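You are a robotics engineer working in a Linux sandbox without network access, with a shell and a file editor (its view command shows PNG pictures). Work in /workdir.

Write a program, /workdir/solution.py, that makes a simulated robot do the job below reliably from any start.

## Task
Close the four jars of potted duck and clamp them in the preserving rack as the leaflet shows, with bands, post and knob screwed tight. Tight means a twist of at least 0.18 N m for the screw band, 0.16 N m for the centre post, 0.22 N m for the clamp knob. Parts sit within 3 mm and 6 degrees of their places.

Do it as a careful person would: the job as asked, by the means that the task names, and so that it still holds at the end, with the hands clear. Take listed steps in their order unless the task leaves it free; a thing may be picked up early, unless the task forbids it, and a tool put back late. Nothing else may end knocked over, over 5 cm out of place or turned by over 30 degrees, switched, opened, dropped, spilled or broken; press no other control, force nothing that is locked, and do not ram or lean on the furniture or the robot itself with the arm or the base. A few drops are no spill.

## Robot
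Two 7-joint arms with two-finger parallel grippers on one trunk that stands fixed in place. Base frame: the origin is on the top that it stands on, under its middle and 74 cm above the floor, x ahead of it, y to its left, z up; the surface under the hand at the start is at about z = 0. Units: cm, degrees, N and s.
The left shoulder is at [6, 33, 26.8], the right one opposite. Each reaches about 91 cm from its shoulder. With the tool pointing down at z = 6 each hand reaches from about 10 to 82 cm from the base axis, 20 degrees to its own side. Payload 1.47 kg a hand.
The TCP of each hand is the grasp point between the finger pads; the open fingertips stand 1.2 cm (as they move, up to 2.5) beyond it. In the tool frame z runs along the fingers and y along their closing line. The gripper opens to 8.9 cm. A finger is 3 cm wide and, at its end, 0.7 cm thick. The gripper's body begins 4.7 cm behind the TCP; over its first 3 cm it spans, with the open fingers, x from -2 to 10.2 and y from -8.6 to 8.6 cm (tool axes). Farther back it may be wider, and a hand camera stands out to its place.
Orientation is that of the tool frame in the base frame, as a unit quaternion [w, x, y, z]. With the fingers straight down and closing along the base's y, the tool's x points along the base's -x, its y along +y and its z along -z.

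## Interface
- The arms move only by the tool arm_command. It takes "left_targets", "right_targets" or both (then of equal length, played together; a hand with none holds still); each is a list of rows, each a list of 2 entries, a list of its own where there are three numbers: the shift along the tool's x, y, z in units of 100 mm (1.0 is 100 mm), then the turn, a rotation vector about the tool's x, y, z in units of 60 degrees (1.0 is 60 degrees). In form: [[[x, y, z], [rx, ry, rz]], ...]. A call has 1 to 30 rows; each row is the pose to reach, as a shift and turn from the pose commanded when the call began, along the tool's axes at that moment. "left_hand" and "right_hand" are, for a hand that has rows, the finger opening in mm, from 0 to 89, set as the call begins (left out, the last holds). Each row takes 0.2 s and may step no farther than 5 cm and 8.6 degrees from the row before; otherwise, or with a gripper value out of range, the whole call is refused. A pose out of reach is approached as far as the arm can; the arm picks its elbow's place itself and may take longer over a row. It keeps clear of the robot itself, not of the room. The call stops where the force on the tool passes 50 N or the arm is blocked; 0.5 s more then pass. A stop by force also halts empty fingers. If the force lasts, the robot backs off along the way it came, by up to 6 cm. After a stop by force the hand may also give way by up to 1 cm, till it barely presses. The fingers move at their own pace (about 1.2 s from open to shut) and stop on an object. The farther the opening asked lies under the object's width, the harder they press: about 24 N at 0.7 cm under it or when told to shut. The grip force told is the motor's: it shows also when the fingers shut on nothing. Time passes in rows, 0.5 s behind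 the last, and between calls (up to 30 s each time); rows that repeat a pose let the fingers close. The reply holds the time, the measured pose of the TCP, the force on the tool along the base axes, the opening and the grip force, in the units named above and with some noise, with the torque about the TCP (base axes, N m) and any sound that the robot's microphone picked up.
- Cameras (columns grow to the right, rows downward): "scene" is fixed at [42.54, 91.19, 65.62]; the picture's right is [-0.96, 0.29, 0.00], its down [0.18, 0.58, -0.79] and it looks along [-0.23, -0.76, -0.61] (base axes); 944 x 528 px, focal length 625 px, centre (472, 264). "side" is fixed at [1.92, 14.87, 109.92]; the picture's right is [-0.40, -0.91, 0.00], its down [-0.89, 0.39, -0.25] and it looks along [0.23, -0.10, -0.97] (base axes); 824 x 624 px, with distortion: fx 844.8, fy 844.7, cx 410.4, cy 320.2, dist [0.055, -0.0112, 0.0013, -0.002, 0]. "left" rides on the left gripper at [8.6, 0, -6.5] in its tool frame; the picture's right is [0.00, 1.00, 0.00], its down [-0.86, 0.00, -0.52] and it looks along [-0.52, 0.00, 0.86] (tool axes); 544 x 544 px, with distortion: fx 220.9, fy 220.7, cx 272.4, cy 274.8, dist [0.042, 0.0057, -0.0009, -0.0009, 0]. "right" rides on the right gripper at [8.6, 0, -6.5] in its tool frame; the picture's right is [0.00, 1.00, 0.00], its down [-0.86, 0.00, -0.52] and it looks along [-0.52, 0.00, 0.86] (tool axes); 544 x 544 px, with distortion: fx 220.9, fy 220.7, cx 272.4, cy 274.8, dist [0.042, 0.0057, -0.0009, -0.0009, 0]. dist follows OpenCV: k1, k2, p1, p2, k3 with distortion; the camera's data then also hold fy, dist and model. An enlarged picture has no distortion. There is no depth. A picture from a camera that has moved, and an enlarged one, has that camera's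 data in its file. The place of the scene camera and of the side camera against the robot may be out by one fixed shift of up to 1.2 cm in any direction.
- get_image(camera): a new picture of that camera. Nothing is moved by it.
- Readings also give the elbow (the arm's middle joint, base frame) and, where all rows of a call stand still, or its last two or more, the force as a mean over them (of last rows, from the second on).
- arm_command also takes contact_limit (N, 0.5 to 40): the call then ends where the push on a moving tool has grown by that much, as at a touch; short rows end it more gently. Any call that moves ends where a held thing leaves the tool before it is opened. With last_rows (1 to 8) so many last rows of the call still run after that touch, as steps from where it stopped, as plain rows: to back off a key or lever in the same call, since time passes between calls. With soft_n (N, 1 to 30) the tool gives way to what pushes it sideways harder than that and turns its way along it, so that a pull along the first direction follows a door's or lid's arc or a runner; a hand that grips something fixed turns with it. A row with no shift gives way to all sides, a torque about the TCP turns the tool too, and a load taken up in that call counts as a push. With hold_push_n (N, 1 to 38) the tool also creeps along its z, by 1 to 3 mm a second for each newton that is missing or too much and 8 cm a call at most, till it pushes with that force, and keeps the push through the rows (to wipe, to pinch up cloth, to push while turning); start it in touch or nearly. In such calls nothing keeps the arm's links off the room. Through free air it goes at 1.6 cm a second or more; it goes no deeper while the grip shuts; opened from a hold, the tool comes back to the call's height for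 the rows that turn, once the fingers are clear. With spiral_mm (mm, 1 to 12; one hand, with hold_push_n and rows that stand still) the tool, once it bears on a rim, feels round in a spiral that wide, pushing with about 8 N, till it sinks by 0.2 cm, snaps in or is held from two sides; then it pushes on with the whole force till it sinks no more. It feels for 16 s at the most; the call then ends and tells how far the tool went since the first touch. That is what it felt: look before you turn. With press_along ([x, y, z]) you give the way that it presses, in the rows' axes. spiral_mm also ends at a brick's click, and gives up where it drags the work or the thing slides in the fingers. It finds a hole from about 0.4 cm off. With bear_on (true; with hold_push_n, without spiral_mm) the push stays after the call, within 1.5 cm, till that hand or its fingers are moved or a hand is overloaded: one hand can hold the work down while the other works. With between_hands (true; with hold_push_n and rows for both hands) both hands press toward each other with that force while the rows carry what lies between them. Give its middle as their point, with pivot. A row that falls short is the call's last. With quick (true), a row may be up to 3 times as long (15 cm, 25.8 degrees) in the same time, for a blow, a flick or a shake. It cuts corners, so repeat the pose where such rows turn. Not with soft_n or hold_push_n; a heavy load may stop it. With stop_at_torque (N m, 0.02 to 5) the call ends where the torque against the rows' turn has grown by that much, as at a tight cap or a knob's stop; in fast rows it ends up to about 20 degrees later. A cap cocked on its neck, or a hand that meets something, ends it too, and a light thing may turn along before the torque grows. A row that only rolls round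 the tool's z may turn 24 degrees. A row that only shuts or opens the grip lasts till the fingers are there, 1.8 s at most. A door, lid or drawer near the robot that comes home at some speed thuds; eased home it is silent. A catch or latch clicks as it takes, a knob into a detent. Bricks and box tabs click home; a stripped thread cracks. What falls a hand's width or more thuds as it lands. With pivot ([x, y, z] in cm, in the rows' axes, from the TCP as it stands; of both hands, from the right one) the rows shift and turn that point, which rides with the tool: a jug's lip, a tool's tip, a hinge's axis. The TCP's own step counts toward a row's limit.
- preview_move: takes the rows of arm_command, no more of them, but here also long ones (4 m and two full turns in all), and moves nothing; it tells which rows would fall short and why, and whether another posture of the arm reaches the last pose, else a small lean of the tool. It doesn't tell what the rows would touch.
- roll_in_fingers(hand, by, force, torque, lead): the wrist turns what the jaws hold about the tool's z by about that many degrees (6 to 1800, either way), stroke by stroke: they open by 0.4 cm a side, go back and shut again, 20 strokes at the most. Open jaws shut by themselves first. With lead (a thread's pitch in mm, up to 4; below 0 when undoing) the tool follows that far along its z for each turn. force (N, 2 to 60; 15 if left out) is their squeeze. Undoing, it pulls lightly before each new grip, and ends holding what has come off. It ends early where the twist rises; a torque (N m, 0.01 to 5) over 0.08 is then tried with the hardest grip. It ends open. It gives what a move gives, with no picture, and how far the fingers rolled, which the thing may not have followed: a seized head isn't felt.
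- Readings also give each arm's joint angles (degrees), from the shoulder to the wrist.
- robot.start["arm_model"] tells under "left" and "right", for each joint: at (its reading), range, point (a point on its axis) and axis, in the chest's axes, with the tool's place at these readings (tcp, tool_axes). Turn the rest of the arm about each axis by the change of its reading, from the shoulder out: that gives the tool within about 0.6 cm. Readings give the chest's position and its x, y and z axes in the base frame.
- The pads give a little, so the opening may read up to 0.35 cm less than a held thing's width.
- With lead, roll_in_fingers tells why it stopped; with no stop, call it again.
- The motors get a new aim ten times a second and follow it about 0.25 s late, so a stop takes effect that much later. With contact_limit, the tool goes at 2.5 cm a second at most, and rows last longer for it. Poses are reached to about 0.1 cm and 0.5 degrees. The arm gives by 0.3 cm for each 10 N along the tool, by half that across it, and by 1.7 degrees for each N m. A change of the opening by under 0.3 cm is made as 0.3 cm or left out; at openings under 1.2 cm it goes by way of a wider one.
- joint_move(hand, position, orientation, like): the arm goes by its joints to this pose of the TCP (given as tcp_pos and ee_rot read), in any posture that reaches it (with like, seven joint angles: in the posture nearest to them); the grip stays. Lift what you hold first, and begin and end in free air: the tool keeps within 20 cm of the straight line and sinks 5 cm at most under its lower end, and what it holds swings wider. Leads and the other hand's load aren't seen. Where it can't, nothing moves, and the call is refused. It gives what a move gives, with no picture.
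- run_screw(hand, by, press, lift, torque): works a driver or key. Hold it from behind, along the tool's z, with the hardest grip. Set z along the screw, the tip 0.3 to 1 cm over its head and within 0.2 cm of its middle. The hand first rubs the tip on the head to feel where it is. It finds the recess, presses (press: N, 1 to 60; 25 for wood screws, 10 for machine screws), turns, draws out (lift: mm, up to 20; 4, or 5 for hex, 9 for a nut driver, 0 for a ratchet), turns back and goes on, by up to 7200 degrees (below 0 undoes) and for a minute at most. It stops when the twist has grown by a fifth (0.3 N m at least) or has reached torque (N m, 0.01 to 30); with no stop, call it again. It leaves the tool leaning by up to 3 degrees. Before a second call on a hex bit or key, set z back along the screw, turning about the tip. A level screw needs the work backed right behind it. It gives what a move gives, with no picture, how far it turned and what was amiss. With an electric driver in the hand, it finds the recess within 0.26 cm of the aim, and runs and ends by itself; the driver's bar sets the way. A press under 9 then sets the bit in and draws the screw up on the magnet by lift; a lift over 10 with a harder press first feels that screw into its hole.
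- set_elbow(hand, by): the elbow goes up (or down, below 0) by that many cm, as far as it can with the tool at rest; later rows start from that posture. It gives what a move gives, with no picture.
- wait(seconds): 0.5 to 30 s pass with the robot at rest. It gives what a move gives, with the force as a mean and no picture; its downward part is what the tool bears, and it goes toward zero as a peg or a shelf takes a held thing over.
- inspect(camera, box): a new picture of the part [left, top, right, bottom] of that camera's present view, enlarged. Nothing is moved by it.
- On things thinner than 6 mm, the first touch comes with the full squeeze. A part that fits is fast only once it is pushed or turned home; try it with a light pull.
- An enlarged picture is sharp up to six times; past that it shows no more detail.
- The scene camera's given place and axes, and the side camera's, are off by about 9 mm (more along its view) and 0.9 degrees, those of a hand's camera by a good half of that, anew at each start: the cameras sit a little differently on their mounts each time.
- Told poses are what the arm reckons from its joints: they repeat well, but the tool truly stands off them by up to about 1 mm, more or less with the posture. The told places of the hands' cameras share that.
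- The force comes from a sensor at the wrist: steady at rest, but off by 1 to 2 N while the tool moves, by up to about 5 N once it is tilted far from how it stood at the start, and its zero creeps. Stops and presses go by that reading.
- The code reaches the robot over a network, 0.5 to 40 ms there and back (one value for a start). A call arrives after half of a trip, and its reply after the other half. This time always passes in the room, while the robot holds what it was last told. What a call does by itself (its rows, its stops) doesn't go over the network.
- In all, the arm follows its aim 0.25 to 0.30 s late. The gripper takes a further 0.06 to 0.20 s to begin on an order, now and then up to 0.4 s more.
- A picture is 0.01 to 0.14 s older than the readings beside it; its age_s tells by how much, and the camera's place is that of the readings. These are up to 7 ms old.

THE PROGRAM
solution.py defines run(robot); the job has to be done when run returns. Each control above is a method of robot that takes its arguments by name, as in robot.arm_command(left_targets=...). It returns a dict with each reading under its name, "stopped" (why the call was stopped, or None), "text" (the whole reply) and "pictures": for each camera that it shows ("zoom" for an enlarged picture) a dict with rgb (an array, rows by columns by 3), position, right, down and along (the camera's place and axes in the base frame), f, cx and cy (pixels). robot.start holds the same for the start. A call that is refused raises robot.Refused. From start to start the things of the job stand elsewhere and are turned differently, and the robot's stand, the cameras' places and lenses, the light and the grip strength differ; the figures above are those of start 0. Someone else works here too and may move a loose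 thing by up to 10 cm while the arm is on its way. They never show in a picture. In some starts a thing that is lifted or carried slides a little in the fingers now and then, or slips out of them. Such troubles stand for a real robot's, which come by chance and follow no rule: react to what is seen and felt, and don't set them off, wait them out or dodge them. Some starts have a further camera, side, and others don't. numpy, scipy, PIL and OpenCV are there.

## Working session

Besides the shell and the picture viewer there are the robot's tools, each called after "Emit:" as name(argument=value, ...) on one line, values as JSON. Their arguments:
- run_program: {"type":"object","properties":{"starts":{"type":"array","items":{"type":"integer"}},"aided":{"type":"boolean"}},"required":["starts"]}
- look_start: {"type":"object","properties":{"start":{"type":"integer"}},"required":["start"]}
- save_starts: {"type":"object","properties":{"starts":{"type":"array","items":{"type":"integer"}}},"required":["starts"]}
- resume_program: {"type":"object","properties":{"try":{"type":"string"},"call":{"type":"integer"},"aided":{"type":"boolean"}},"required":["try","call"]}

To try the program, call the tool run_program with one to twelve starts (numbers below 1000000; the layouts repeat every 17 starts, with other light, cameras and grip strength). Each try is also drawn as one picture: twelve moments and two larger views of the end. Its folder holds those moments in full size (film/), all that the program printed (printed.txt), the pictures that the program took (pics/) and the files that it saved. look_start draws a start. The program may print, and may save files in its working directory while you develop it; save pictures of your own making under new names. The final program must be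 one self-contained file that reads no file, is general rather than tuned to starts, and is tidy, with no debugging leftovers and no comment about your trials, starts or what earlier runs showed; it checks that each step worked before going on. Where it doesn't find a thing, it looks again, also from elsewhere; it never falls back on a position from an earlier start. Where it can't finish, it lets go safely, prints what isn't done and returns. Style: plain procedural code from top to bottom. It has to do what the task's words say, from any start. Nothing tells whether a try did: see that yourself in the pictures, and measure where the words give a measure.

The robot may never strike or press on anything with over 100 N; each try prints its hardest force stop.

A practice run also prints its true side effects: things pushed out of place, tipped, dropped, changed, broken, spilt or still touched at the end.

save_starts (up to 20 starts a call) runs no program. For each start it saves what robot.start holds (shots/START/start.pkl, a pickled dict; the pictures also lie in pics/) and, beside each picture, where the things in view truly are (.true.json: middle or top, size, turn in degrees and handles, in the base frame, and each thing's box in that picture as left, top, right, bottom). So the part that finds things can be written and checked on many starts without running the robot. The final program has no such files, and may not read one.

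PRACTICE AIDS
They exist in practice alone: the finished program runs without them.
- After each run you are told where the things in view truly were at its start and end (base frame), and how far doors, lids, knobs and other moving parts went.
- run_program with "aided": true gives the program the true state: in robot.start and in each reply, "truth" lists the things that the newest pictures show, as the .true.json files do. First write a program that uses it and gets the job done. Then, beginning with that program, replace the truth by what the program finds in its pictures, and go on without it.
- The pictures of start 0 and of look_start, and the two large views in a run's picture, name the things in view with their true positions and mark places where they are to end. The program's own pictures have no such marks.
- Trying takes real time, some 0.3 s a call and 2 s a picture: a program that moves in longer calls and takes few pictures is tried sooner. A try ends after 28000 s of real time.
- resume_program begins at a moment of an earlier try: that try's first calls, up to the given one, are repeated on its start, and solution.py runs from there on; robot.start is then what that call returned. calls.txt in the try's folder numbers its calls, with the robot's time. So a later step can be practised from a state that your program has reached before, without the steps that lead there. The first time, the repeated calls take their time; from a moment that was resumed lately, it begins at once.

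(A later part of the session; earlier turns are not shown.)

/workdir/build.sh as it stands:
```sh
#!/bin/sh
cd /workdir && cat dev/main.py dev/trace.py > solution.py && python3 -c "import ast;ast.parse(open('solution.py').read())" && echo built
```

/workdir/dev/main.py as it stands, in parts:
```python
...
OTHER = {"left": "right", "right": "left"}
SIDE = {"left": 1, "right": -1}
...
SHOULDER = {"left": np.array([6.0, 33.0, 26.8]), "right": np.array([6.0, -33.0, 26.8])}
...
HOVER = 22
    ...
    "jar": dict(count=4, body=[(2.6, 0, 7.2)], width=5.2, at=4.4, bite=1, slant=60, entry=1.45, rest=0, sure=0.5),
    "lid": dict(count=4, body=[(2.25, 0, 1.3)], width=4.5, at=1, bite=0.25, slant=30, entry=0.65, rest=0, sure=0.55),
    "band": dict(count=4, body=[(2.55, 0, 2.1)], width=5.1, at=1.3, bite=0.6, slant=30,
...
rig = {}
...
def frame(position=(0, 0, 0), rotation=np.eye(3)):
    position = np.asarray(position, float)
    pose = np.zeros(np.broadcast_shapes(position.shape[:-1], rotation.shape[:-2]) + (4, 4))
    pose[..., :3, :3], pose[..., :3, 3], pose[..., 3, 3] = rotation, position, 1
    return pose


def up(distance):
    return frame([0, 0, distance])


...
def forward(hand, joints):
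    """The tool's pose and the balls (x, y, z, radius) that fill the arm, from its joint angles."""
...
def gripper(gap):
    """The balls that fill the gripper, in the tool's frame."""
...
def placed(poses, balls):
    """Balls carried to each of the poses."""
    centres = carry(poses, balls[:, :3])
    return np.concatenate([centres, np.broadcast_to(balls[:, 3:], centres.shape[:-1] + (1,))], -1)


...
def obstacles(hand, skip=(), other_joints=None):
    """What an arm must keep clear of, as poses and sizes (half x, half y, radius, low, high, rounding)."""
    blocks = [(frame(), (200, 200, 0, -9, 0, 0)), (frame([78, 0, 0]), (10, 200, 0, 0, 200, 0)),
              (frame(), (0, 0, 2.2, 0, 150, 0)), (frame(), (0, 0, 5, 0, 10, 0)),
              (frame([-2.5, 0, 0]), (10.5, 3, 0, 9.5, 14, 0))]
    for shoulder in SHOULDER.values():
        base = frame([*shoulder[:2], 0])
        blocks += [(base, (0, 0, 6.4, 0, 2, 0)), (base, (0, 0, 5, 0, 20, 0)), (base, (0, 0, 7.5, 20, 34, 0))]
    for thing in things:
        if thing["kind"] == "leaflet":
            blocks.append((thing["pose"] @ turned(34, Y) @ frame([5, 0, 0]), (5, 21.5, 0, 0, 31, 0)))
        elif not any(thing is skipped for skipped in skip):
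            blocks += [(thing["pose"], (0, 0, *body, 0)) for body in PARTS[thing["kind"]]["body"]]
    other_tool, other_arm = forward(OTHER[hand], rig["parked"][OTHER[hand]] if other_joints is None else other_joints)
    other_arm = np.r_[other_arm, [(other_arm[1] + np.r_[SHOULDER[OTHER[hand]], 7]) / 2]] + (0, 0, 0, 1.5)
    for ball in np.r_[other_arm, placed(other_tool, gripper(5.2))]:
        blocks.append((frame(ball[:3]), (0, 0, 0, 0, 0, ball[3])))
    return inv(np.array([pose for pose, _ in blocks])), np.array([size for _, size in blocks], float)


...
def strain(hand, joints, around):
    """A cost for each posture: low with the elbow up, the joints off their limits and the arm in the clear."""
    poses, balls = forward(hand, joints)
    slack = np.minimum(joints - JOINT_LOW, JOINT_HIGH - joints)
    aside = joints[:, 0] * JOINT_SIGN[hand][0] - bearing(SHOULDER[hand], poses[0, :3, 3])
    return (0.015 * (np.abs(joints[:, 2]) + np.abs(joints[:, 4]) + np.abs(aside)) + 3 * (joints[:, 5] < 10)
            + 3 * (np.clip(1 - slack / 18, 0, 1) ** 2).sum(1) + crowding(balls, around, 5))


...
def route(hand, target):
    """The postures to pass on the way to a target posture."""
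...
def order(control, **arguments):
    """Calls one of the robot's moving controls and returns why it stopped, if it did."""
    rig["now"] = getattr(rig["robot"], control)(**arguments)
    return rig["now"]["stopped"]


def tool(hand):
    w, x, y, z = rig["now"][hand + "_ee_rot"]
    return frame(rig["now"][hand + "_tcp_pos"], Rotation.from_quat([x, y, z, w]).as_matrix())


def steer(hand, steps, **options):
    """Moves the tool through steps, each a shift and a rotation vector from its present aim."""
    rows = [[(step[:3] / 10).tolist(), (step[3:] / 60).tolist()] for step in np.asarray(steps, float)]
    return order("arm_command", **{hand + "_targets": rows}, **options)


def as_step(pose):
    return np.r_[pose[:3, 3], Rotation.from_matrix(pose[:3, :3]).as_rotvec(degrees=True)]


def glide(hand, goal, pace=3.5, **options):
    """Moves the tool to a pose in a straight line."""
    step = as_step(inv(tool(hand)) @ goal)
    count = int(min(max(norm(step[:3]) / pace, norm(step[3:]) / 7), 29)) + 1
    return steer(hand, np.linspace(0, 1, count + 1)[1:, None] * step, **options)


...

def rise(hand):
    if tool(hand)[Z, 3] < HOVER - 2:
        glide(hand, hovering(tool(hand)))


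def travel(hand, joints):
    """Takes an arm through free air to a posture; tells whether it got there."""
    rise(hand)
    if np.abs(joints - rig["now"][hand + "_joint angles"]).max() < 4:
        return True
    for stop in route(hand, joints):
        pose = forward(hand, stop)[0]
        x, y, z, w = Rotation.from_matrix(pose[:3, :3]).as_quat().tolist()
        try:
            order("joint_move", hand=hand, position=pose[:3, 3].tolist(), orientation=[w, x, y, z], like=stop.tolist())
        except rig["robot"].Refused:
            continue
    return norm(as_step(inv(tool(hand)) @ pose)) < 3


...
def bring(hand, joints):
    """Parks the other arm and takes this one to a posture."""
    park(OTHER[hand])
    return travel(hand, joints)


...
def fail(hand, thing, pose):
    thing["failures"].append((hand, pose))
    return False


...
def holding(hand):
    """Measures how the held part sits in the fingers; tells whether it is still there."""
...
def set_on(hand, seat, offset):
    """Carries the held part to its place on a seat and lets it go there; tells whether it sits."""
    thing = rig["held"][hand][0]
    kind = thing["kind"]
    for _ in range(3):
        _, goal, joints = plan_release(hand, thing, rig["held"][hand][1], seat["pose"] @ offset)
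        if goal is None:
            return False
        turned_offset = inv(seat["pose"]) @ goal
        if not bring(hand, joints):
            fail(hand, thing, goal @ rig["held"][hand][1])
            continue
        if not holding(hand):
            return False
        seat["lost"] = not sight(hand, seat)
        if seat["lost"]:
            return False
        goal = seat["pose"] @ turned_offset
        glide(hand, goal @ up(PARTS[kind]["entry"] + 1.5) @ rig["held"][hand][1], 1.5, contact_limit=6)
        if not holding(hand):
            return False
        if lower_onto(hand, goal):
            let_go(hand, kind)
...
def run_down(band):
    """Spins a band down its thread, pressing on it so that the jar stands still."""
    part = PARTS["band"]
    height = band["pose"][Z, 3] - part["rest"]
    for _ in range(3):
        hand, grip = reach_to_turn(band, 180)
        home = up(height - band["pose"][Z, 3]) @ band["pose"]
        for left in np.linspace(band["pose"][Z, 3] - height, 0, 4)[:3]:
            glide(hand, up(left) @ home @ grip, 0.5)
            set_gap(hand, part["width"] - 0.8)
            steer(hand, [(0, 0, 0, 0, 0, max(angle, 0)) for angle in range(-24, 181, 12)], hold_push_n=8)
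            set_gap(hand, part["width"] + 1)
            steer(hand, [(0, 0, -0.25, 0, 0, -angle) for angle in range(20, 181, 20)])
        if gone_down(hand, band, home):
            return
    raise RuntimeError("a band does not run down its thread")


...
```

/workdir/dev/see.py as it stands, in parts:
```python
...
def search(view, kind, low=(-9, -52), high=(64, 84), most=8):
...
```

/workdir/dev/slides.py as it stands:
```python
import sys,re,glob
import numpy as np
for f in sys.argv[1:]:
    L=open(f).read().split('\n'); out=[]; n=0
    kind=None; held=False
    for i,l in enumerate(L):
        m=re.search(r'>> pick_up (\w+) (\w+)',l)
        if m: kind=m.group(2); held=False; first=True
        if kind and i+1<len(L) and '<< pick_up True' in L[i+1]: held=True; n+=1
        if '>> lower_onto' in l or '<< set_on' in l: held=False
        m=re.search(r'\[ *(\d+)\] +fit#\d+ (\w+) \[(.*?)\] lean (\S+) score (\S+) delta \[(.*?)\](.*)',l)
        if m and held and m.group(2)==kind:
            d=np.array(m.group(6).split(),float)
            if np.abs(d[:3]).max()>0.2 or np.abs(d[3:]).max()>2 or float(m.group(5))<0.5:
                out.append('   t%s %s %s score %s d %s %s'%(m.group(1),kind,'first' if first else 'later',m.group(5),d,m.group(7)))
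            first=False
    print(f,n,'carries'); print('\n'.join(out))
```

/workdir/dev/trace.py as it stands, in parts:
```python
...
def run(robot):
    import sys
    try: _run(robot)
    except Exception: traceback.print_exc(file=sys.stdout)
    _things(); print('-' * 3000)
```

```bash
cd /workdir; python3 - <<'EOF'
import re
p='dev/main.py'; s=open(p).read()
def rep(a,b):
    global s
    assert s.count(a)==1,(s.count(a),a)
    s=s.replace(a,b)
rep('''    other_arm = np.r_[other_arm, [(other_arm[1] + np.r_[SHOULDER[OTHER[hand]], 7]) / 2]] + (0, 0, 0, 1.5)
    for ball in np.r_[other_arm, placed(other_tool, gripper(5.2))]:
''','''    upper_arm = np.linspace([*SHOULDER[OTHER[hand]], 12], [*other_arm[0, :3], 12], 4)
    for ball in np.r_[upper_arm, other_arm[2:] + (0, 0, 0, 1.5), placed(other_tool, gripper(5.2))]:
''')
rep("+ 3 * (joints[:, 5] < 10)","+ 6 * (joints[:, 5] < 10)")
rep('''width=4.5, at=1, bite=0.25, slant=30''','''width=4.5, at=1, bite=0.25, slant=45''')
rep('''    rise(hand)
    if np.abs(joints - rig["now"][hand + "_joint angles"]).max() < 4:
        return True
    for stop in route(hand, joints):
        pose = forward(hand, stop)[0]
        x, y, z, w = Rotation.from_matrix(pose[:3, :3]).as_quat().tolist()
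        try:
            order("joint_move", hand=hand, position=pose[:3, 3].tolist(), orientation=[w, x, y, z], like=stop.tolist())
        except rig["robot"].Refused:
            continue
    return norm(as_step(inv(tool(hand)) @ pose)) < 3
''','''    rise(hand)
    if np.abs(joints - rig["now"][hand + "_joint angles"]).max() < 4:
        return True
    for _ in range(3):
        try:
            return not any(swing(hand, stop) for stop in route(hand, joints))
        except rig["robot"].Refused:
            outward = np.array([36, 16 * SIDE[hand], HOVER + 4]) - tool(hand)[:3, 3]
            if glide(hand, frame(outward * min(1, 8 / norm(outward))) @ tool(hand), 2):
                break
    return False
''')
rep('''def travel(hand, joints):''','''def swing(hand, joints):
    """Moves an arm by its joints to a posture and returns why it stopped, if it did."""
    pose = forward(hand, joints)[0]
    x, y, z, w = Rotation.from_matrix(pose[:3, :3]).as_quat().tolist()
    return order("joint_move", hand=hand, position=pose[:3, 3].tolist(), orientation=[w, x, y, z], like=joints.tolist())


def travel(hand, joints):''')
rep('''            steer(hand, [(0, 0, -0.25, 0, 0, -angle) for angle in range(20, 181, 20)])
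''','''            glide(hand, up(0.25) @ tool(hand))
            steer(hand, [(0, 0, 0, 0, 0, -angle) for angle in range(20, 181, 20)])
''')
rep('''        if not bring(hand, joints):
            fail(hand, thing, goal @ rig["held"][hand][1])
            continue
        if not holding(hand):
            return False
''','''        arrived = bring(hand, joints)
        if not holding(hand):
            return False
        if not arrived:
            fail(hand, thing, goal @ rig["held"][hand][1])
            continue
''')
open(p,'w').write(s)
EOF
sed -i "s/'-' \* 3000/'-' * 2000/" dev/trace.py
cat dev/t_tight.py | head -30
(time OMP_NUM_THREADS=1 python3 dev/t_lid.py 0 2 6 10 12 13 15 7) > /tmp/a.txt 2>&1 &
OMP_NUM_THREADS=1 python3 dev/t_tight.py 0 9 12 7; wait; cat /tmp/a.txt
```

```text
import sys; sys.path.insert(0,'dev')
from t_plan import *
for s in map(int,sys.argv[1:]):
    rack=load(s); out='start %d %s'%(s,rack['pose'][:2,3]); t0=time.time()
    known('post')[0].update(pose=rack['pose']@up(PLATE),fitted=True)
    js=known('jar');ls=known('lid');bs=known('band')
    for (x,y),j,l,b in zip(RINGS,js,ls,bs):
        j.update(pose=rack['pose']@frame([x,y,PLATE]),fitted=True); l.update(pose=j['pose']@up(6.56),fitted=True); b.update(pose=j['pose']@up(6.05),fitted=True)
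    for j,b in zip(js,bs):
        p=plan_tightening(rack,j,b)
        if p is None: out+=' | NONE'; continue
        h=b['pose']@p[1]
        out+=' | %s from %.0f (out %.0f) p%.0f'%(p[0][0],bearing((0,0),-h[:3,2]),bearing(rack['pose'][:3,3],j['pose'][:3,3]),180-lean(p[3]))
    print(out,'%.0fs'%(time.time()-t0),flush=True)
start 0 [31.8 17. ] | r from -65 (out -35) p0 | l from 95 (out 55) p0 | l from 95 (out 145) p0 | r from -85 (out -125) p0 1s
start 9 [36.7  6.4] | r from -67 (out -47) p0 | l from 83 (out 43) p0 | l from 93 (out 133) p0 | r from -97 (out -137) p0 1s
start 12 [31. 36.] | r from -64 (out -44) p0 | l from 86 (out 46) p30 | l from 116 (out 136) p30 | l from -94 (out -134) p0 1s
start 7 [40.2 23.7] | r from -143 (out -133) p0 | r from -73 (out -43) p0 | l from 87 (out 47) p15 | l from 107 (out 137) p0 1s
0 [  1.3 -19.5] | l c14.8 p20 q[7, 47, 101, 125, -59, 56, -148] oth 7.1 self 33.3 mast 3.8 | r c12.8 p30 q[116, -37, 7, 150, -5, 96, -17] oth 34.8 self 7.0 mast 8.9 
2 [ 13.5 -15.7] | l c6.0 p0 q[71, 5, 11, 113, -1, 63, 125] oth 7.5 self 37.0 mast 6.0 | r c9.1 p20 q[67, -36, 2, 148, -1, 88, -5] oth 30.4 self 12.3 mast 12.5 
2 [ 17.3 -23.6] | l c9.5 p20 q[76, 7, -1, 116, 14, 40, 143] oth 7.4 self 39.4 mast 9.1 | r c11.7 p30 q[43, -34, 0, 148, -2, 96, -4] oth 40.2 self 8.7 mast 21.4 
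6 [  8.3 -16.9] | l c8.6 p10 q[73, 0, 11, 120, 9, 53, 128] oth 7.0 self 35.3 mast 3.9 | r c11.3 p30 q[77, -31, -3, 146, 4, 95, 10] oth 28.0 self 9.6 mast 9.7 
6 [ 15.9 -24.8] | l c9.7 p20 q[75, 16, -3, 102, 23, 57, 101] oth 6.3 self 44.4 mast 10.4 | r c12.3 p30 q[39, -38, 1, 151, 0, 98, 0] oth 42.2 self 7.3 mast 21.8 
10 [ 18.2 -18.2] | l c5.8 p0 q[74, 11, 3, 105, -1, 64, 134] oth 7.8 self 39.3 mast 8.6 | r c9.2 p20 q[51, -36, 2, 148, -1, 88, -5] oth 35.9 self 12.6 mast 17.9 
10 [ 17.  -28.7] | l c12.0 p30 q[69, 33, -3, 76, 32, 77, 74] oth 7.1 self 49.0 mast 12.4 | r c13.8 p30 q[22, -41, -3, 152, 0, 99, 4] oth 49.0 self 6.0 mast 28.0 
12 [ 1.1 18.1] | l c12.1 p30 q[111, -33, 6, 147, -3, 95, -13] oth 31.7 self 8.8 mast 5.9 | r c14.7 p20 q[2, 44, 100, 126, -46, 51, -2] oth 5.8 self 36.4 mast 5.7 
12 [10.8  3.6] | l c9.4 p20 q[68, -28, -3, 145, 18, 72, 60] oth 24.4 self 17.2 mast 10.3 | r c9.5 p20 q[81, -5, -8, 123, 13, 78, 37] oth 15.6 self 27.6 mast 10.1 
13 [ 2.8 -9.8] | l c10.8 p10 q[5, 44, 101, 118, -34, 77, 88] oth 9.6 self 31.3 mast 6.4 | r c10.4 p0 q[150, -66, -38, 155, -34, 86, -118] oth 31.4 self 8.4 mast 5.2 
13 [ 12.9 -23.9] | l c12.9 p30 q[86, 5, -10, 120, 36, 39, 108] oth 6.8 self 40.3 mast 8.3 | r c15.1 p30 q[53, -42, 2, 153, 0, 99, -4] oth 36.8 self 5.7 mast 17.8 
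15 [ 8.3 -5.4] | l c9.5 p20 q[97, -2, -19, 119, 12, 79, 35] oth 12.6 self 29.5 mast 7.4 | r c10.1 p20 q[70, -31, -2, 147, 18, 74, -124] oth 25.1 self 15.5 mast 5.3 
15 [ 15.9 -21.7] | l c8.1 p10 q[78, 12, -2, 105, 10, 58, 119] oth 6.1 self 42.1 mast 8.6 | r c12.2 p30 q[53, -33, -4, 147, -1, 96, 2] oth 37.7 self 9.4 mast 18.9 
7 [  8.4 -16.3] | l c9.0 p10 q[92, -2, -7, 122, 8, 52, 137] oth 7.6 self 33.6 mast 3.9 | r c11.1 p20 q[78, -41, 0, 151, 2, 90, 6] oth 30.1 self 10.1 mast 8.8 
7 [11.4  0.9] | l c9.0 p20 q[76, -10, -3, 128, 9, 80, 24] oth 18.6 self 24.3 mast 8.5 | r c9.0 p20 q[77, -7, -4, 125, 9, 80, 26] oth 17.5 self 25.9 mast 9.1 
9 [ 22.4 -35.2] | l c8.6 p10 q[68, 53, 0, 42, 21, 84, 8] oth 8.4 self 58.2 mast 11.0 | r c4.5 p0 q[-6, -36, 2, 148, -1, 91, -5] oth 52.2 self 10.5 mast 25.2 
9 [ 22.4 -35.2] | l c8.7 p10 q[56, 34, 22, 80, 3, 53, 40] oth 7.9 self 54.8 mast 14.8 | r c12.3 p20 q[39, -39, 5, 156, -24, 97, -28] oth 41.3 self 5.7 mast 21.5 
9 [ 22.4 -35.2] | l c14.2 p45 q[68, 48, 1, 51, 22, 79, 77] oth 9.5 self 55.8 mast 11.1 | r c14.9 p45 q[-6, -42, 1, 152, -1, 91, -5] oth 52.6 self 9.6 mast 25.8 
9 [ 22.4 -35.2] | l c15.6 p45 q[68, 43, -1, 62, 28, 71, -56] oth 7.6 self 57.5 mast 11.6 | r c10.6 p10 q[-43, -42, -4, 155, 19, 94, 26] oth 43.2 self 7.1 mast 16.3 

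real	1m24.707s
user	1m24.090s
sys	0m0.384s
```

```bash
cd /workdir; sed -i 's/np.linspace(\[\*SHOULDER\[OTHER\[hand\]\], 12\], \[\*other_arm\[0, :3\], 12\], 4)/np.linspace([*SHOULDER[OTHER[hand]], 14], [*other_arm[0, :3], 12], 4)/' dev/main.py; grep -n "upper_arm = " dev/main.py
(time OMP_NUM_THREADS=1 python3 dev/t_lid.py 0 2 6 10 12 13 15 7) > /tmp/a.txt 2>&1 &
OMP_NUM_THREADS=1 python3 dev/t_tight.py 0 1 2 3 4 5 6 7 8 9 10 11 12 13 14 15 16; wait; cut -c1-200 /tmp/a.txt
```

```text
238:    upper_arm = np.linspace([*SHOULDER[OTHER[hand]], 14], [*other_arm[0, :3], 12], 4)
start 0 [31.8 17. ] | r from -65 (out -35) p0 | l from 95 (out 55) p0 | l from 95 (out 145) p0 | r from -85 (out -125) p0 1s
start 1 [35.6 20.1] | r from -70 (out -40) p0 | l from 90 (out 50) p0 | l from 100 (out 140) p0 | r from -90 (out -130) p0 1s
start 2 [34.3  7.8] | r from -82 (out -42) p0 | l from 88 (out 48) p0 | l from 88 (out 138) p0 | r from -92 (out -132) p0 1s
start 3 [39.5 10.3] | r from -75 (out -45) p0 | l from 85 (out 45) p0 | l from 95 (out 135) p0 | r from -95 (out -135) p0 1s
start 4 [35.2 15.9] | r from -72 (out -52) p0 | l from 78 (out 38) p0 | l from 98 (out 128) p0 | r from -92 (out -142) p0 1s
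start 5 [36.5 22.2] | r from -68 (out -38) p0 | l from 92 (out 52) p0 | l from 102 (out 142) p0 | r from -88 (out -128) p0 1s
start 6 [33.8 10.2] | r from -80 (out -40) p0 | l from 90 (out 50) p0 | l from 90 (out 140) p0 | r from -90 (out -130) p0 1s
start 7 [40.2 23.7] | r from -143 (out -133) p0 | r from -73 (out -43) p0 | l from 87 (out 47) p15 | l from 107 (out 137) p0 1s
start 8 [33.6 10.7] | r from -96 (out -46) p0 | l from 94 (out 44) p0 | l from 94 (out 134) p0 | r from -96 (out -136) p0 1s
start 9 [36.7  6.4] | r from -67 (out -47) p0 | l from 83 (out 43) p0 | l from 93 (out 133) p0 | r from -97 (out -137) p0 1s
start 10 [35.4 12.8] | l from 97 (out 127) p0 | r from -93 (out -143) p0 | r from -93 (out -53) p0 | l from 77 (out 37) p0 1s
start 11 [33.4 10.7] | r from -81 (out -51) p0 | l from 89 (out 39) p0 | l from 89 (out 129) p0 | r from -91 (out -141) p0 1s
start 12 [31. 36.] | r from -64 (out -44) p0 | l from 86 (out 46) p30 | l from 116 (out 136) p30 | r from -84 (out -134) p0 1s
start 13 [34.2 13.5] | r from -71 (out -51) p0 | l from 79 (out 39) p0 | l from 99 (out 129) p0 | r from -91 (out -141) p0 1s
start 14 [35.4 22.8] | l from 97 (out 57) p0 | l from 107 (out 147) p0 | r from -93 (out -123) p0 | r from -73 (out -33) p0 1s
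start 15 [34.2 20.9] | r from -93 (out -53) p0 | l from 87 (out 37) p0 | l from 107 (out 127) p0 | r from -93 (out -143) p0 1s
start 16 [34.7 20.7] | r from -66 (out -46) p0 | l from 84 (out 44) p0 | l from 104 (out 134) p0 | r from -86 (out -136) p0 1s
0 [  1.3 -19.5] | l c19.4 p20 q[15, 62, 105, 123, -75, 75, -124] oth 7.4 self 33.3 mast 2.7 | r c12.8 p30 q[116, -37, 7, 150, -5, 96, -17] oth 34.8 self 7.0 mast 8.9 
2 [ 13.5 -15.7] | l c6.5 p10 q[72, -1, 6, 122, 9, 53, 131] oth 9.7 self 34.2 mast 7.2 | r c9.1 p20 q[67, -36, 2, 148, -1, 88, -5] oth 30.4 self 12.3 mast 12.5 
2 [ 17.3 -23.6] | l c10.1 p20 q[78, 13, -7, 106, 24, 54, 106] oth 8.0 self 43.5 mast 10.7 | r c11.7 p30 q[43, -34, 0, 148, -2, 96, -4] oth 40.2 self 8.7 mast 21.4 
6 [  8.3 -16.9] | l c11.1 p20 q[56, -4, 24, 127, 24, 46, 114] oth 9.0 self 34.4 mast 5.5 | r c11.3 p30 q[77, -31, -3, 146, 4, 95, 10] oth 28.0 self 9.6 mast 9.7 
6 [ 15.9 -24.8] | l c13.6 p30 q[74, 14, -5, 106, 37, 55, 89] oth 8.3 self 43.6 mast 12.0 | r c12.3 p30 q[39, -38, 1, 151, 0, 98, 0] oth 42.2 self 7.3 mast 21.8 
10 [ 18.2 -18.2] | l c6.5 p10 q[76, 6, -3, 113, 10, 55, 125] oth 10.1 self 38.3 mast 10.3 | r c9.2 p20 q[51, -36, 2, 148, -1, 88, -5] oth 35.9 self 12.6 mast 17.9 
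10 [ 17.  -28.7] | l none | r c13.8 p30 q[22, -41, -3, 152, 0, 99, 4] oth 49.0 self 6.0 mast 28.0 
12 [ 1.1 18.1] | l c12.1 p30 q[111, -33, 6, 147, -3, 95, -13] oth 31.7 self 8.8 mast 5.9 | r c19.1 p20 q[1, -61, 80, 116, 50, 68, -150] oth 8.4 self 37.1 mast 5.2 
12 [10.8  3.6] | l c9.4 p20 q[68, -28, -3, 145, 18, 72, 60] oth 24.4 self 17.2 mast 10.3 | r c11.2 p20 q[81, -5, -8, 123, 13, 78, 37] oth 15.6 self 27.6 mast 10.1 
13 [ 2.8 -9.8] | l c12.0 p10 q[1, 31, 99, 119, -23, 72, 78] oth 9.6 self 31.3 mast 5.2 | r c10.4 p0 q[150, -66, -38, 155, -34, 86, -118] oth 31.4 self 8.4 mast 5.2 
13 [ 12.9 -23.9] | l none | r c15.1 p30 q[53, -42, 2, 153, 0, 99, -4] oth 36.8 self 5.7 mast 17.8 
15 [ 8.3 -5.4] | l c9.5 p20 q[97, -2, -19, 119, 12, 79, 35] oth 12.6 self 29.5 mast 7.4 | r c10.1 p20 q[70, -31, -2, 147, 18, 74, -124] oth 25.1 self 15.5 mast 5.3 
15 [ 15.9 -21.7] | l c9.3 p20 q[70, 8, 3, 112, 22, 51, 108] oth 8.4 self 41.4 mast 10.6 | r c12.2 p30 q[53, -33, -4, 147, -1, 96, 2] oth 37.7 self 9.4 mast 18.9 
7 [  8.4 -16.3] | l c10.8 p20 q[64, -4, 15, 126, 24, 49, 107] oth 9.3 self 35.1 mast 6.2 | r c11.1 p20 q[78, -41, 0, 151, 2, 90, 6] oth 30.1 self 10.1 mast 8.8 
7 [11.4  0.9] | l c9.0 p20 q[76, -10, -3, 128, 9, 80, 24] oth 18.6 self 24.3 mast 8.5 | r c9.0 p20 q[77, -7, -4, 125, 9, 80, 26] oth 17.5 self 25.9 mast 9.1 
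9 [ 22.4 -35.2] | l c9.5 p10 q[61, 58, 24, 36, -2, 87, 30] oth 9.2 self 58.6 mast 12.2 | r c4.5 p0 q[-6, -36, 2, 148, -1, 91, -5] oth 52.2 self 10.5 mast 25.2 
9 [ 22.4 -35.2] | l c11.4 p10 q[53, 33, 25, 83, 3, 49, 53] oth 7.9 self 54.1 mast 15.8 | r c12.3 p20 q[39, -39, 5, 156, -24, 97, -28] oth 41.3 self 5.7 mast 21.5 
9 [ 22.4 -35.2] | l c14.6 p45 q[56, 50, 26, 52, 3, 77, 84] oth 9.5 self 55.8 mast 14.2 | r c15.6 p45 q[-6, -42, 1, 152, -1, 91, -5] oth 52.6 self 9.6 mast 25.8 
9 [ 22.4 -35.2] | l none | r c10.6 p10 q[-43, -42, -4, 155, 19, 94, 26] oth 43.2 self 7.1 mast 16.3 

real	1m13.364s
user	1m12.940s
sys	0m0.344s
```

```bash
cd /workdir; ./build.sh
```

```text
built
```

Emit:
run_program(starts=[22,27,25,31], aided=true)

```text
start 22: the program ran to its end; ended at 1644 s after 816 calls; force stops 0; side effects: none; picture: runs/021_start22/film.png
truly, at the start (base frame, cm): preserving rack middle [36.5, 22.2, 1.0], turned -83.0 degrees; potted duck jar middle [39.5, 51.0, 4.5], turned -167.0 degrees; glass lid middle [16.7, -5.5, 0.7], turned -43.0 degrees; potted duck jar middle [28.4, 46.6, 4.5], turned 160.0 degrees; glass lid middle [26.3, -12.1, 1.6], turned -171.0 degrees; potted duck jar middle [28.7, 60.0, 4.5], turned -179.0 degrees; glass lid middle [6.4, -13.7, 0.7], turned 103.0 degrees; potted duck jar middle [37.5, 40.5, 4.5], turned -130.0 degrees; glass lid middle [10.8, 5.1, 0.7], turned 127.0 degrees; hold-down cross middle [43.8, -1.0, 1.8], turned -90.0 degrees; screw band middle [32.6, 5.9, 2.0], turned -95.0 degrees; screw band middle [51.8, -12.4, 1.7], turned 67.0 degrees; screw band middle [33.2, -11.6, 2.0], turned 90.0 degrees; screw band middle [46.4, -22.7, 2.0], turned -103.0 degrees; centre post middle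 [39.8, 58.0, 6.4], turned 90.0 degrees; clamp knob middle [35.9, -20.2, 2.0], turned 154.0 degrees
truly, at the end (base frame, cm): preserving rack middle [36.5, 22.2, 1.0], turned -83.0 degrees; potted duck jar middle [32.7, 17.5, 4.2], turned -170.0 degrees; glass lid middle [31.7, 25.9, 7.9], turned 116.0 degrees; potted duck jar middle [41.3, 18.5, 4.2], turned 153.0 degrees; glass lid middle [40.3, 27.0, 7.9], turned -174.0 degrees; potted duck jar middle [31.7, 26.0, 4.2], turned 115.0 degrees; glass lid middle [41.3, 18.5, 7.9], turned -143.0 degrees; potted duck jar middle [40.3, 27.0, 4.2], turned -57.0 degrees; glass lid middle [32.7, 17.5, 7.9], turned 64.0 degrees; hold-down cross middle [36.5, 22.2, 9.7], turned -84.0 degrees; screw band middle [32.7, 17.5, 7.7], turned 168.0 degrees; screw band middle [41.3, 18.5, 7.7], turned 159.0 degrees; screw band middle [40.3, 27.0, 7.7], turned 53.0 degrees; screw band middle [31.7, 26.0, 7.7], turned 127.0 degrees; centre post middle [36.5, 22.2, 6.2], turned 12.0 degrees; clamp knob middle [36.5, 22.2, 11.6], turned -95.0 degrees
tted [40.19 27.09  4.26] lean 0 score 0.82
[1644]    thing jar fitted [41.35 18.59  4.26] lean 0 score 0.85
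[1644]    thing jar fitted [31.7  25.98  4.26] lean 0 score 0.83
[1644]    thing lid fitted [40.23 27.09  7.87] lean 0 score 0.90
[1644]    thing lid fitted [31.7  26.08  7.88] lean 0 score 0.83
[1644]    thing lid fitted [32.7  17.54  7.86] lean 0 score 0.80
[1644]    thing lid fitted [41.38 18.68  7.9 ] lean 0 score 0.85
[1644]    thing post fitted [36.46 22.26  6.07] lean 0 score 0.78
--------------------------------------------------------------------------------------------------------------------------------------------------------------------------------------------------------------------------------------------------------------------------------------------------------------------------------------------------------------------------------------------------------------------------------------------------------------------------------------------------------------------------------------------------------------------------------------------------------------------------------------------------------------------------------------------------------------------------------------------------------------------------------------------------------------------------------------------------------------------------------------------------------------------------------------------------------------------------------------------------------------------------------------------------------------------------------------------------------------------------------------------------------------------------------------------------------------------------------------------------------------------------------------------------------------------------------------------------------------------------------------------------------------------------------------------------------------------------------------------------------------------------------------------------------------------------------------------------------------------------------------------------------------------------------------------------------------------------------------------------------------------------------------------------------------------------------------------------------------------------------------------------------------------------------------------------------------------------------------------------------------------------------------------------------------------------------

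start 27: the program ran to its end; ended at 1748 s after 857 calls; force stops 0; side effects: none; picture: runs/021_start27/film.png
truly, at the start (base frame, cm): preserving rack middle [35.4, 12.8, 1.0], turned 82.0 degrees; potted duck jar middle [25.2, 39.8, 4.5], turned 163.0 degrees; glass lid middle [26.2, -6.0, 1.6], turned -90.0 degrees; potted duck jar middle [24.8, 30.6, 4.5], turned -111.0 degrees; glass lid middle [15.2, -9.8, 0.7], turned 62.0 degrees; potted duck jar middle [38.4, 41.3, 4.5], turned -69.0 degrees; glass lid middle [18.2, -18.2, 0.7], turned 42.0 degrees; potted duck jar middle [46.3, 33.3, 4.1], turned 16.0 degrees; glass lid middle [17.0, -28.7, 0.7], turned -179.0 degrees; hold-down cross middle [43.8, -11.0, 1.8], turned -90.0 degrees; screw band middle [33.2, -6.0, 2.0], turned 90.0 degrees; screw band middle [42.8, -23.9, 2.0], turned -159.0 degrees; screw band middle [34.1, -23.5, 2.0], turned -61.0 degrees; screw band middle [36.3, -32.7, 2.0], turned -154.0 degrees; centre post middle [39.3, 48.3, 6.4], turned 91.0 degrees; clamp knob middle [52.2, -27.9, 1.1], turned 76.0 degrees
truly, at the end (base frame, cm): preserving rack middle [34.5, 13.0, 1.0], turned 82.0 degrees; potted duck jar middle [38.1, 8.2, 4.2], turned 7.0 degrees; glass lid middle [39.4, 16.6, 7.9], turned -6.0 degrees; potted duck jar middle [29.7, 9.4, 4.2], turned -102.0 degrees; glass lid middle [30.9, 18.0, 7.9], turned 87.0 degrees; potted duck jar middle [39.4, 16.7, 4.2], turned -120.0 degrees; glass lid middle [29.6, 9.3, 7.9], turned -114.0 degrees; potted duck jar middle [30.9, 18.0, 4.2], turned -65.0 degrees; hold-down cross middle [34.6, 13.0, 9.7], turned -9.0 degrees; screw band middle [38.1, 8.2, 7.7], turned 48.0 degrees; screw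 band middle [39.4, 16.7, 7.7], turned 145.0 degrees; screw band middle [30.9, 18.0, 7.7], turned -115.0 degrees; screw band middle [29.7, 9.4, 7.7], turned -76.0 degrees; centre post middle [34.5, 13.0, 6.2], turned -50.0 degrees; clamp knob middle [34.5, 13.0, 11.6], turned 122.0 degrees; blue tea towel middle [32.4, -48.9, 2.7], its own corners [[21.8, -41.9, 0.1], [35.3, -49.3, 0.1], [46.4, -47.5, 0.4], [23.0, -46.0, 3.8]], 15% lying open
tted [38.19  8.12  4.27] lean 0 score 0.78
[1748]    thing jar fitted [29.67  9.29  4.26] lean 0 score 0.83
[1748]    thing jar fitted [39.37 16.57  4.25] lean 0 score 0.79
[1748]    thing lid fitted [39.46 16.5   7.87] lean 0 score 0.87
[1748]    thing lid fitted [30.91 17.8   7.86] lean 0 score 0.84
[1748]    thing lid fitted [29.76  9.29  7.89] lean 0 score 0.81
[1748]    thing lid fitted [38.25  8.15  7.89] lean 0 score 0.88
[1748]    thing post fitted [34.43 12.98  6.18] lean 0 score 0.76
--------------------------------------------------------------------------------------------------------------------------------------------------------------------------------------------------------------------------------------------------------------------------------------------------------------------------------------------------------------------------------------------------------------------------------------------------------------------------------------------------------------------------------------------------------------------------------------------------------------------------------------------------------------------------------------------------------------------------------------------------------------------------------------------------------------------------------------------------------------------------------------------------------------------------------------------------------------------------------------------------------------------------------------------------------------------------------------------------------------------------------------------------------------------------------------------------------------------------------------------------------------------------------------------------------------------------------------------------------------------------------------------------------------------------------------------------------------------------------------------------------------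------------------------------------------------------------------------------------------------------------------------------------------------------------------------------------------------------------------------------------------------------------------------------------------------------------------------------------------------------------------------------------------------------------------------------------------------------------------------------------------------------------------------------------------------------------------

start 25: the program ran to its end; ended at 1730 s after 855 calls; force stops 0; side effects: none; picture: runs/021_start25/film.png
truly, at the start (base frame, cm): preserving rack middle [33.6, 10.7, 1.0], turned -91.0 degrees; potted duck jar middle [24.8, 39.5, 4.5], turned -159.0 degrees; glass lid middle [26.2, -6.0, 1.6], turned -90.0 degrees; potted duck jar middle [26.6, 27.9, 4.5], turned 97.0 degrees; glass lid middle [23.3, -13.1, 1.6], turned 147.0 degrees; potted duck jar middle [42.9, 40.6, 4.5], turned -64.0 degrees; glass lid middle [11.9, -15.2, 0.7], turned -120.0 degrees; potted duck jar middle [40.7, 28.1, 4.5], turned -8.0 degrees; glass lid middle [13.9, -4.8, 0.7], turned 172.0 degrees; hold-down cross middle [43.8, -11.0, 1.8], turned -90.0 degrees; screw band middle [33.2, -6.0, 2.0], turned 90.0 degrees; screw band middle [33.2, -13.8, 2.0], turned 90.0 degrees; screw band middle [33.2, -21.6, 2.0], turned 90.0 degrees; screw band middle [33.2, -29.4, 2.0], turned 90.0 degrees; centre post middle [39.8, 48.0, 6.4], turned 90.0 degrees; clamp knob middle [39.5, -31.7, 2.0], turned 177.0 degrees
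truly, at the end (base frame, cm): preserving rack middle [33.4, 10.9, 1.0], turned -92.0 degrees; potted duck jar middle [37.7, 6.5, 4.2], turned -28.0 degrees; glass lid middle [29.0, 6.7, 7.9], turned 68.0 degrees; potted duck jar middle [28.9, 6.8, 4.2], turned 49.0 degrees; glass lid middle [29.3, 15.4, 7.9], turned -151.0 degrees; potted duck jar middle [29.3, 15.4, 4.2], turned 88.0 degrees; glass lid middle [37.6, 6.4, 7.9], turned 34.0 degrees; potted duck jar middle [37.9, 15.1, 4.2], turned -167.0 degrees; glass lid middle [38.0, 15.1, 7.9], turned -107.0 degrees; hold-down cross middle [33.5, 10.9, 9.7], turned 87.0 degrees; screw band middle [28.9, 6.8, 7.7], turned -157.0 degrees; screw band middle [37.7, 6.5, 7.7], turned 42.0 degrees; screw band middle [37.9, 15.1, 7.7], turned -17.0 degrees; screw band middle [29.3, 15.4, 7.7], turned -108.0 degrees; centre post middle [33.4, 10.9, 6.2], turned 138.0 degrees; clamp knob middle [33.4, 10.9, 11.6], turned -151.0 degrees
tted [29.28 15.29  4.28] lean 0 score 0.83
[1730]    thing jar fitted [37.67  6.54  4.26] lean 0 score 0.81
[1730]    thing jar fitted [29.07  6.74  4.29] lean 0 score 0.76
[1730]    thing lid fitted [37.86 15.16  7.89] lean 0 score 0.82
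[1730]    thing lid fitted [29.34 15.3   7.91] lean 0 score 0.83
[1730]    thing lid fitted [37.57  6.45  7.89] lean 0 score 0.84
[1730]    thing post fitted [33.44 10.92  6.13] lean 0 score 0.78
[1730]    thing lid fitted [29.19  6.75  7.9 ] lean 0 score 0.83
--------------------------------------------------------------------------------------------------------------------------------------------------------------------------------------------------------------------------------------------------------------------------------------------------------------------------------------------------------------------------------------------------------------------------------------------------------------------------------------------------------------------------------------------------------------------------------------------------------------------------------------------------------------------------------------------------------------------------------------------------------------------------------------------------------------------------------------------------------------------------------------------------------------------------------------------------------------------------------------------------------------------------------------------------------------------------------------------------------------------------------------------------------------------------------------------------------------------------------------------------------------------------------------------------------------------------------------------------------------------------------------------------------------------------------------------------------------------------------------------------------------------------------------------------------------------------------------------------------------------------------------------------------------------------------------------------------------------------------------------------------------------------------------------------------------------------------------------------------------------------------------------------------------------------------------------------------------------------------------------------------------------------------------------------------------------------------

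start 31: the program ran to its end; ended at 1727 s after 857 calls; force stops 0; side effects: none; picture: runs/021_start31/film.png
truly, at the start (base frame, cm): preserving rack middle [35.4, 22.8, 1.0], turned 12.0 degrees; potted duck jar middle [30.1, 42.8, 4.5], turned -172.0 degrees; glass lid middle [22.2, 1.5, 1.3], turned -4.0 degrees; potted duck jar middle [21.4, 43.3, 4.2], turned -173.0 degrees; glass lid middle [16.8, -8.6, 0.7], turned 166.0 degrees; potted duck jar middle [43.1, 48.5, 4.5], turned -166.0 degrees; glass lid middle [25.8, -5.3, 1.6], turned 17.0 degrees; potted duck jar middle [34.0, 61.2, 4.5], turned -166.0 degrees; glass lid middle [13.0, -18.0, 0.7], turned -75.0 degrees; hold-down cross middle [43.8, -1.0, 1.8], turned -90.0 degrees; screw band middle [33.2, 4.0, 2.0], turned 90.0 degrees; screw band middle [50.2, -17.3, 2.0], turned -51.0 degrees; screw band middle [33.2, -11.6, 2.0], turned 90.0 degrees; screw band middle [33.2, -19.4, 2.0], turned 90.0 degrees; centre post middle [39.8, 58.0, 6.4], turned 90.0 degrees; clamp knob middle [42.1, -17.4, 2.0], turned 140.0 degrees
truly, at the end (base frame, cm): preserving rack middle [35.4, 22.8, 1.0], turned 12.0 degrees; potted duck jar middle [30.2, 26.2, 4.2], turned 65.0 degrees; glass lid middle [30.3, 26.1, 7.9], turned -145.0 degrees; potted duck jar middle [40.6, 19.6, 4.2], turned 21.0 degrees; potted duck jar middle [38.8, 28.0, 4.2], turned -121.0 degrees; glass lid middle [38.8, 27.9, 7.9], turned -13.0 degrees; potted duck jar middle [32.2, 17.7, 4.2], turned -138.0 degrees; hold-down cross middle [35.5, 22.8, 9.7], turned 102.0 degrees; screw band middle [40.6, 19.6, 7.7], turned -141.0 degrees; screw band middle [32.2, 17.7, 7.7], turned -149.0 degrees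; screw band middle [30.2, 26.2, 7.7], turned 53.0 degrees; screw band middle [38.8, 28.0, 7.7], turned -65.0 degrees; centre post middle [35.4, 22.8, 6.2], turned -72.0 degrees; clamp knob middle [35.4, 22.8, 11.6], turned 155.0 degrees; green napkin middle [34.0, -98.8, 1.5], its own corners [[36.9, -93.8, 0.1], [43.4, -99.9, 0.1], [34.3, -111.4, 0.1], [23.1, -91.9, 0.1]], 35% lying open; jar board middle [33.8, 49.0, 1.2], turned -90.0 degrees
ted [32.2  17.76  4.27] lean 0 score 0.82
[1726]    thing jar fitted [40.55 19.58  4.25] lean 0 score 0.82
[1726]    thing lid fitted [38.78 28.06  7.87] lean 0 score 0.89
[1726]    thing lid fitted [32.17 17.83  7.88] lean 0 score 0.88
[1726]    thing lid fitted [40.62 19.58  7.88] lean 0 score 0.86
[1726]    thing post fitted [35.42 22.83  6.24] lean 0 score 0.72
[1726]    thing lid fitted [30.32 26.36  7.88] lean 0 score 0.72
[1726]    thing knob fitted [35.41 22.85 11.6 ] lean 0 score 0.95
----------------------------------------------------------------------------------------------------------------------------------------------------------------------------------------------------------------------------------------------------------------------------------------------------------------------------------------------------------------------------------------------------------------------------------------------------------------------------------------------------------------------------------------------------------------------------------------------------------------------------------------------------------------------------------------------------------------------------------------------------------------------------------------------------------------------------------------------------------------------------------------------------------------------------------------------------------------------------------------------------------------------------------------------------------------------------------------------------------------------------------------------------------------------------------------------------------------------------------------------------------------------------------------------------------------------------------------------------------------------------------------------------------------------------------------------------------------------------------------------------------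----------------------------------------------------------------------------------------------------------------------------------------------------------------------------------------------------------------------------------------------------------------------------------------------------------------------------------------------------------------------------------------------------------------------------------------------------------------------------------------------------------------------------------------------------------------------
```

```bash
cd /workdir; cat > dev/summ.py <<'EOF'
import re,sys,ast,numpy as np
for f in sys.argv[1:]:
    L=open(f).read().split('\n'); print('==',f)
    out=[];i=0
    while i<len(L):
        l=L[i]
        m=re.match(r'\[ *(\d+)\] >> twist_tight (\w+) (\w+)',l)
        if m:
            tz=[];grips=0
            while '<< twist_tight' not in L[i]:
                mm=re.search(r'Tz (-?[\d.]+)',L[i])
                if mm: tz.append(float(mm[1]))
                grips+= "_hand'" in L[i]
                i+=1
            out.append('%s %s %s n%d g%d T%.2f(%s)'%(m[1],m[2][0],m[3],len(tz),grips,max(tz)-tz[0],' '.join('%.2f'%(t-tz[0]) for t in tz[-4:]))+('' if 'True' in L[i] else ' FALSE'))
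        i+=1
    print('  '+'\n  '.join(out))
    for l in L:
        if re.search(r'False$|REFUSED|left the tool|heard|blocked|spiral|Stopped|Not done|Traceback|put_back \w|>> find_rack|DIFF|stops so far: [1-9].*STOP',l) or ('STOP' in l and not re.search('as much as was asked|twist at the wrist|too hard',l)):
            print('   !',l[:60],'...',l[-130:] if len(l)>190 else l[60:])
EOF
python3 dev/summ.py runs/021_*/printed.txt; python3 dev/slides.py runs/021_*/printed.txt
```

```text
== runs/021_start22/printed.txt
  321 r post n4 g1 T0.24(0.00 -0.01 0.18 0.24)
  1160 r band n5 g1 T0.31(-0.06 0.18 0.18 0.31)
  1212 r band n4 g1 T0.35(0.00 0.00 0.19 0.35)
  1269 l band n3 g1 T0.31(0.00 0.08 0.31)
  1316 l band n6 g1 T0.28(0.13 0.21 0.25 0.28)
  1590 l knob n34 g3 T0.31(0.09 0.08 0.22 0.31)
   ! [1378] arm_c l {'hold_push_n': 6, 'spiral_mm': 3, 'press_alo ... .7] | stopped in row 3 (left hand): it sank and bears again, or is held from two sides; the commanded pose is now the measured one
== runs/021_start25/printed.txt
  331 l post n4 g1 T0.26(0.00 -0.01 0.18 0.26)
  1203 r band n4 g1 T0.39(0.00 0.02 0.16 0.39)
  1254 r band n5 g1 T0.41(0.00 0.20 0.21 0.41)
  1313 l band n6 g1 T0.39(0.10 0.15 0.20 0.39)
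  1368 l band n8 g1 T0.41(0.21 0.18 0.18 0.41)
  1663 l knob n41 g5 T0.36(0.01 0.02 0.20 0.36)
   ! [ 212] arm_c l {'hold_push_n': 6, 'spiral_mm': 3, 'press_alo ... 05] | stopped in row 3 (left hand): it sank and bears again, or is held from two sides; the commanded pose is now the measured one
   ! [ 615] << pick_up False ... 
== runs/021_start27/printed.txt
  384 r post n4 g1 T0.30(0.00 -0.01 0.20 0.30)
  1225 r band n5 g1 T0.27(-0.07 0.15 0.21 0.27)
  1279 r band n4 g1 T0.27(0.00 -0.02 0.23 0.27)
  1337 l band n7 g1 T0.47(0.16 0.13 0.26 0.47)
  1390 l band n7 g1 T0.46(0.17 0.19 0.26 0.46)
  1682 r knob n41 g5 T0.31(-0.01 -0.01 0.01 0.31)
   ! [ 214] arm_c l {'hold_push_n': 6, 'spiral_mm': 3, 'press_alo ... ] q [31, -8, 4, 153, 1, 34, 27] gap 2.4 F [1.7, -1.9, -1.3] Tz 0.0   the left tool went since the first touch: [-0.9, 0.08, -0.16]
   ! [ 217] << set_on False ... 
== runs/021_start31/printed.txt
  331 r post n23 g3 T0.26(0.00 -0.01 0.11 0.26)
  1226 r band n3 g1 T0.28(0.00 0.10 0.28)
  1276 r band n9 g1 T0.39(0.21 0.20 0.23 0.39)
  1339 l band n10 g1 T0.30(0.23 0.17 0.18 0.30)
  1397 l band n10 g1 T0.42(0.04 -0.03 0.19 0.42)
  1714 l knob n4 g1 T0.38(0.00 -0.03 0.26 0.38)
   ! [   4] joint r  [27.95, -74.02, 35.99] q [-68, -2, 6, 98, 0, ...  85, 0] gap 8.87 F [0.3, 0.1, 0.1] Tz 0.01  DIFF 16  
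   ! [  13] joint r  [27.99, -73.99, 35.99] q [-68, -2, 6, 98, 0, ...  85, 0] gap 8.87 F [0.1, 0.0, 0.3] Tz 0.01  DIFF 16  
   ! [  18] joint r  [27.99, -73.99, 35.99] q [-68, -2, 6, 98, 0, ...  85, 0] gap 8.87 F [0.2, 0.2, 0.2] Tz 0.01  DIFF 16  
   ! [  25] joint r  [27.99, -73.99, 35.99] q [-68, -2, 6, 98, 0, ...  85, 0] gap 8.87 F [0.1, 0.0, 0.0] Tz 0.01  DIFF 16  
   ! [  30] joint r  [27.99, -73.99, 35.99] q [-68, -2, 6, 98, 0, ...  85, 0] gap 8.87 F [0.5, 0.0, 0.3] Tz 0.01  DIFF 16  
   ! [  36] joint r  [27.99, -73.99, 35.99] q [-68, -2, 6, 98, 0, ...  85, 0] gap 8.87 F [0.0, 0.0, 0.1] Tz 0.0  DIFF 16  
   ! [ 645] << pick_up False ... 
   ! [1470] arm_c l {'hold_push_n': 6, 'spiral_mm': 3, 'press_alo ... .7] | stopped in row 3 (left hand): it sank and bears again, or is held from two sides; the commanded pose is now the measured one
   ! [1487] << pick_up False ... 
runs/021_start22/printed.txt 15 carries

runs/021_start25/printed.txt 15 carries

runs/021_start27/printed.txt 16 carries

runs/021_start31/printed.txt 15 carries
```

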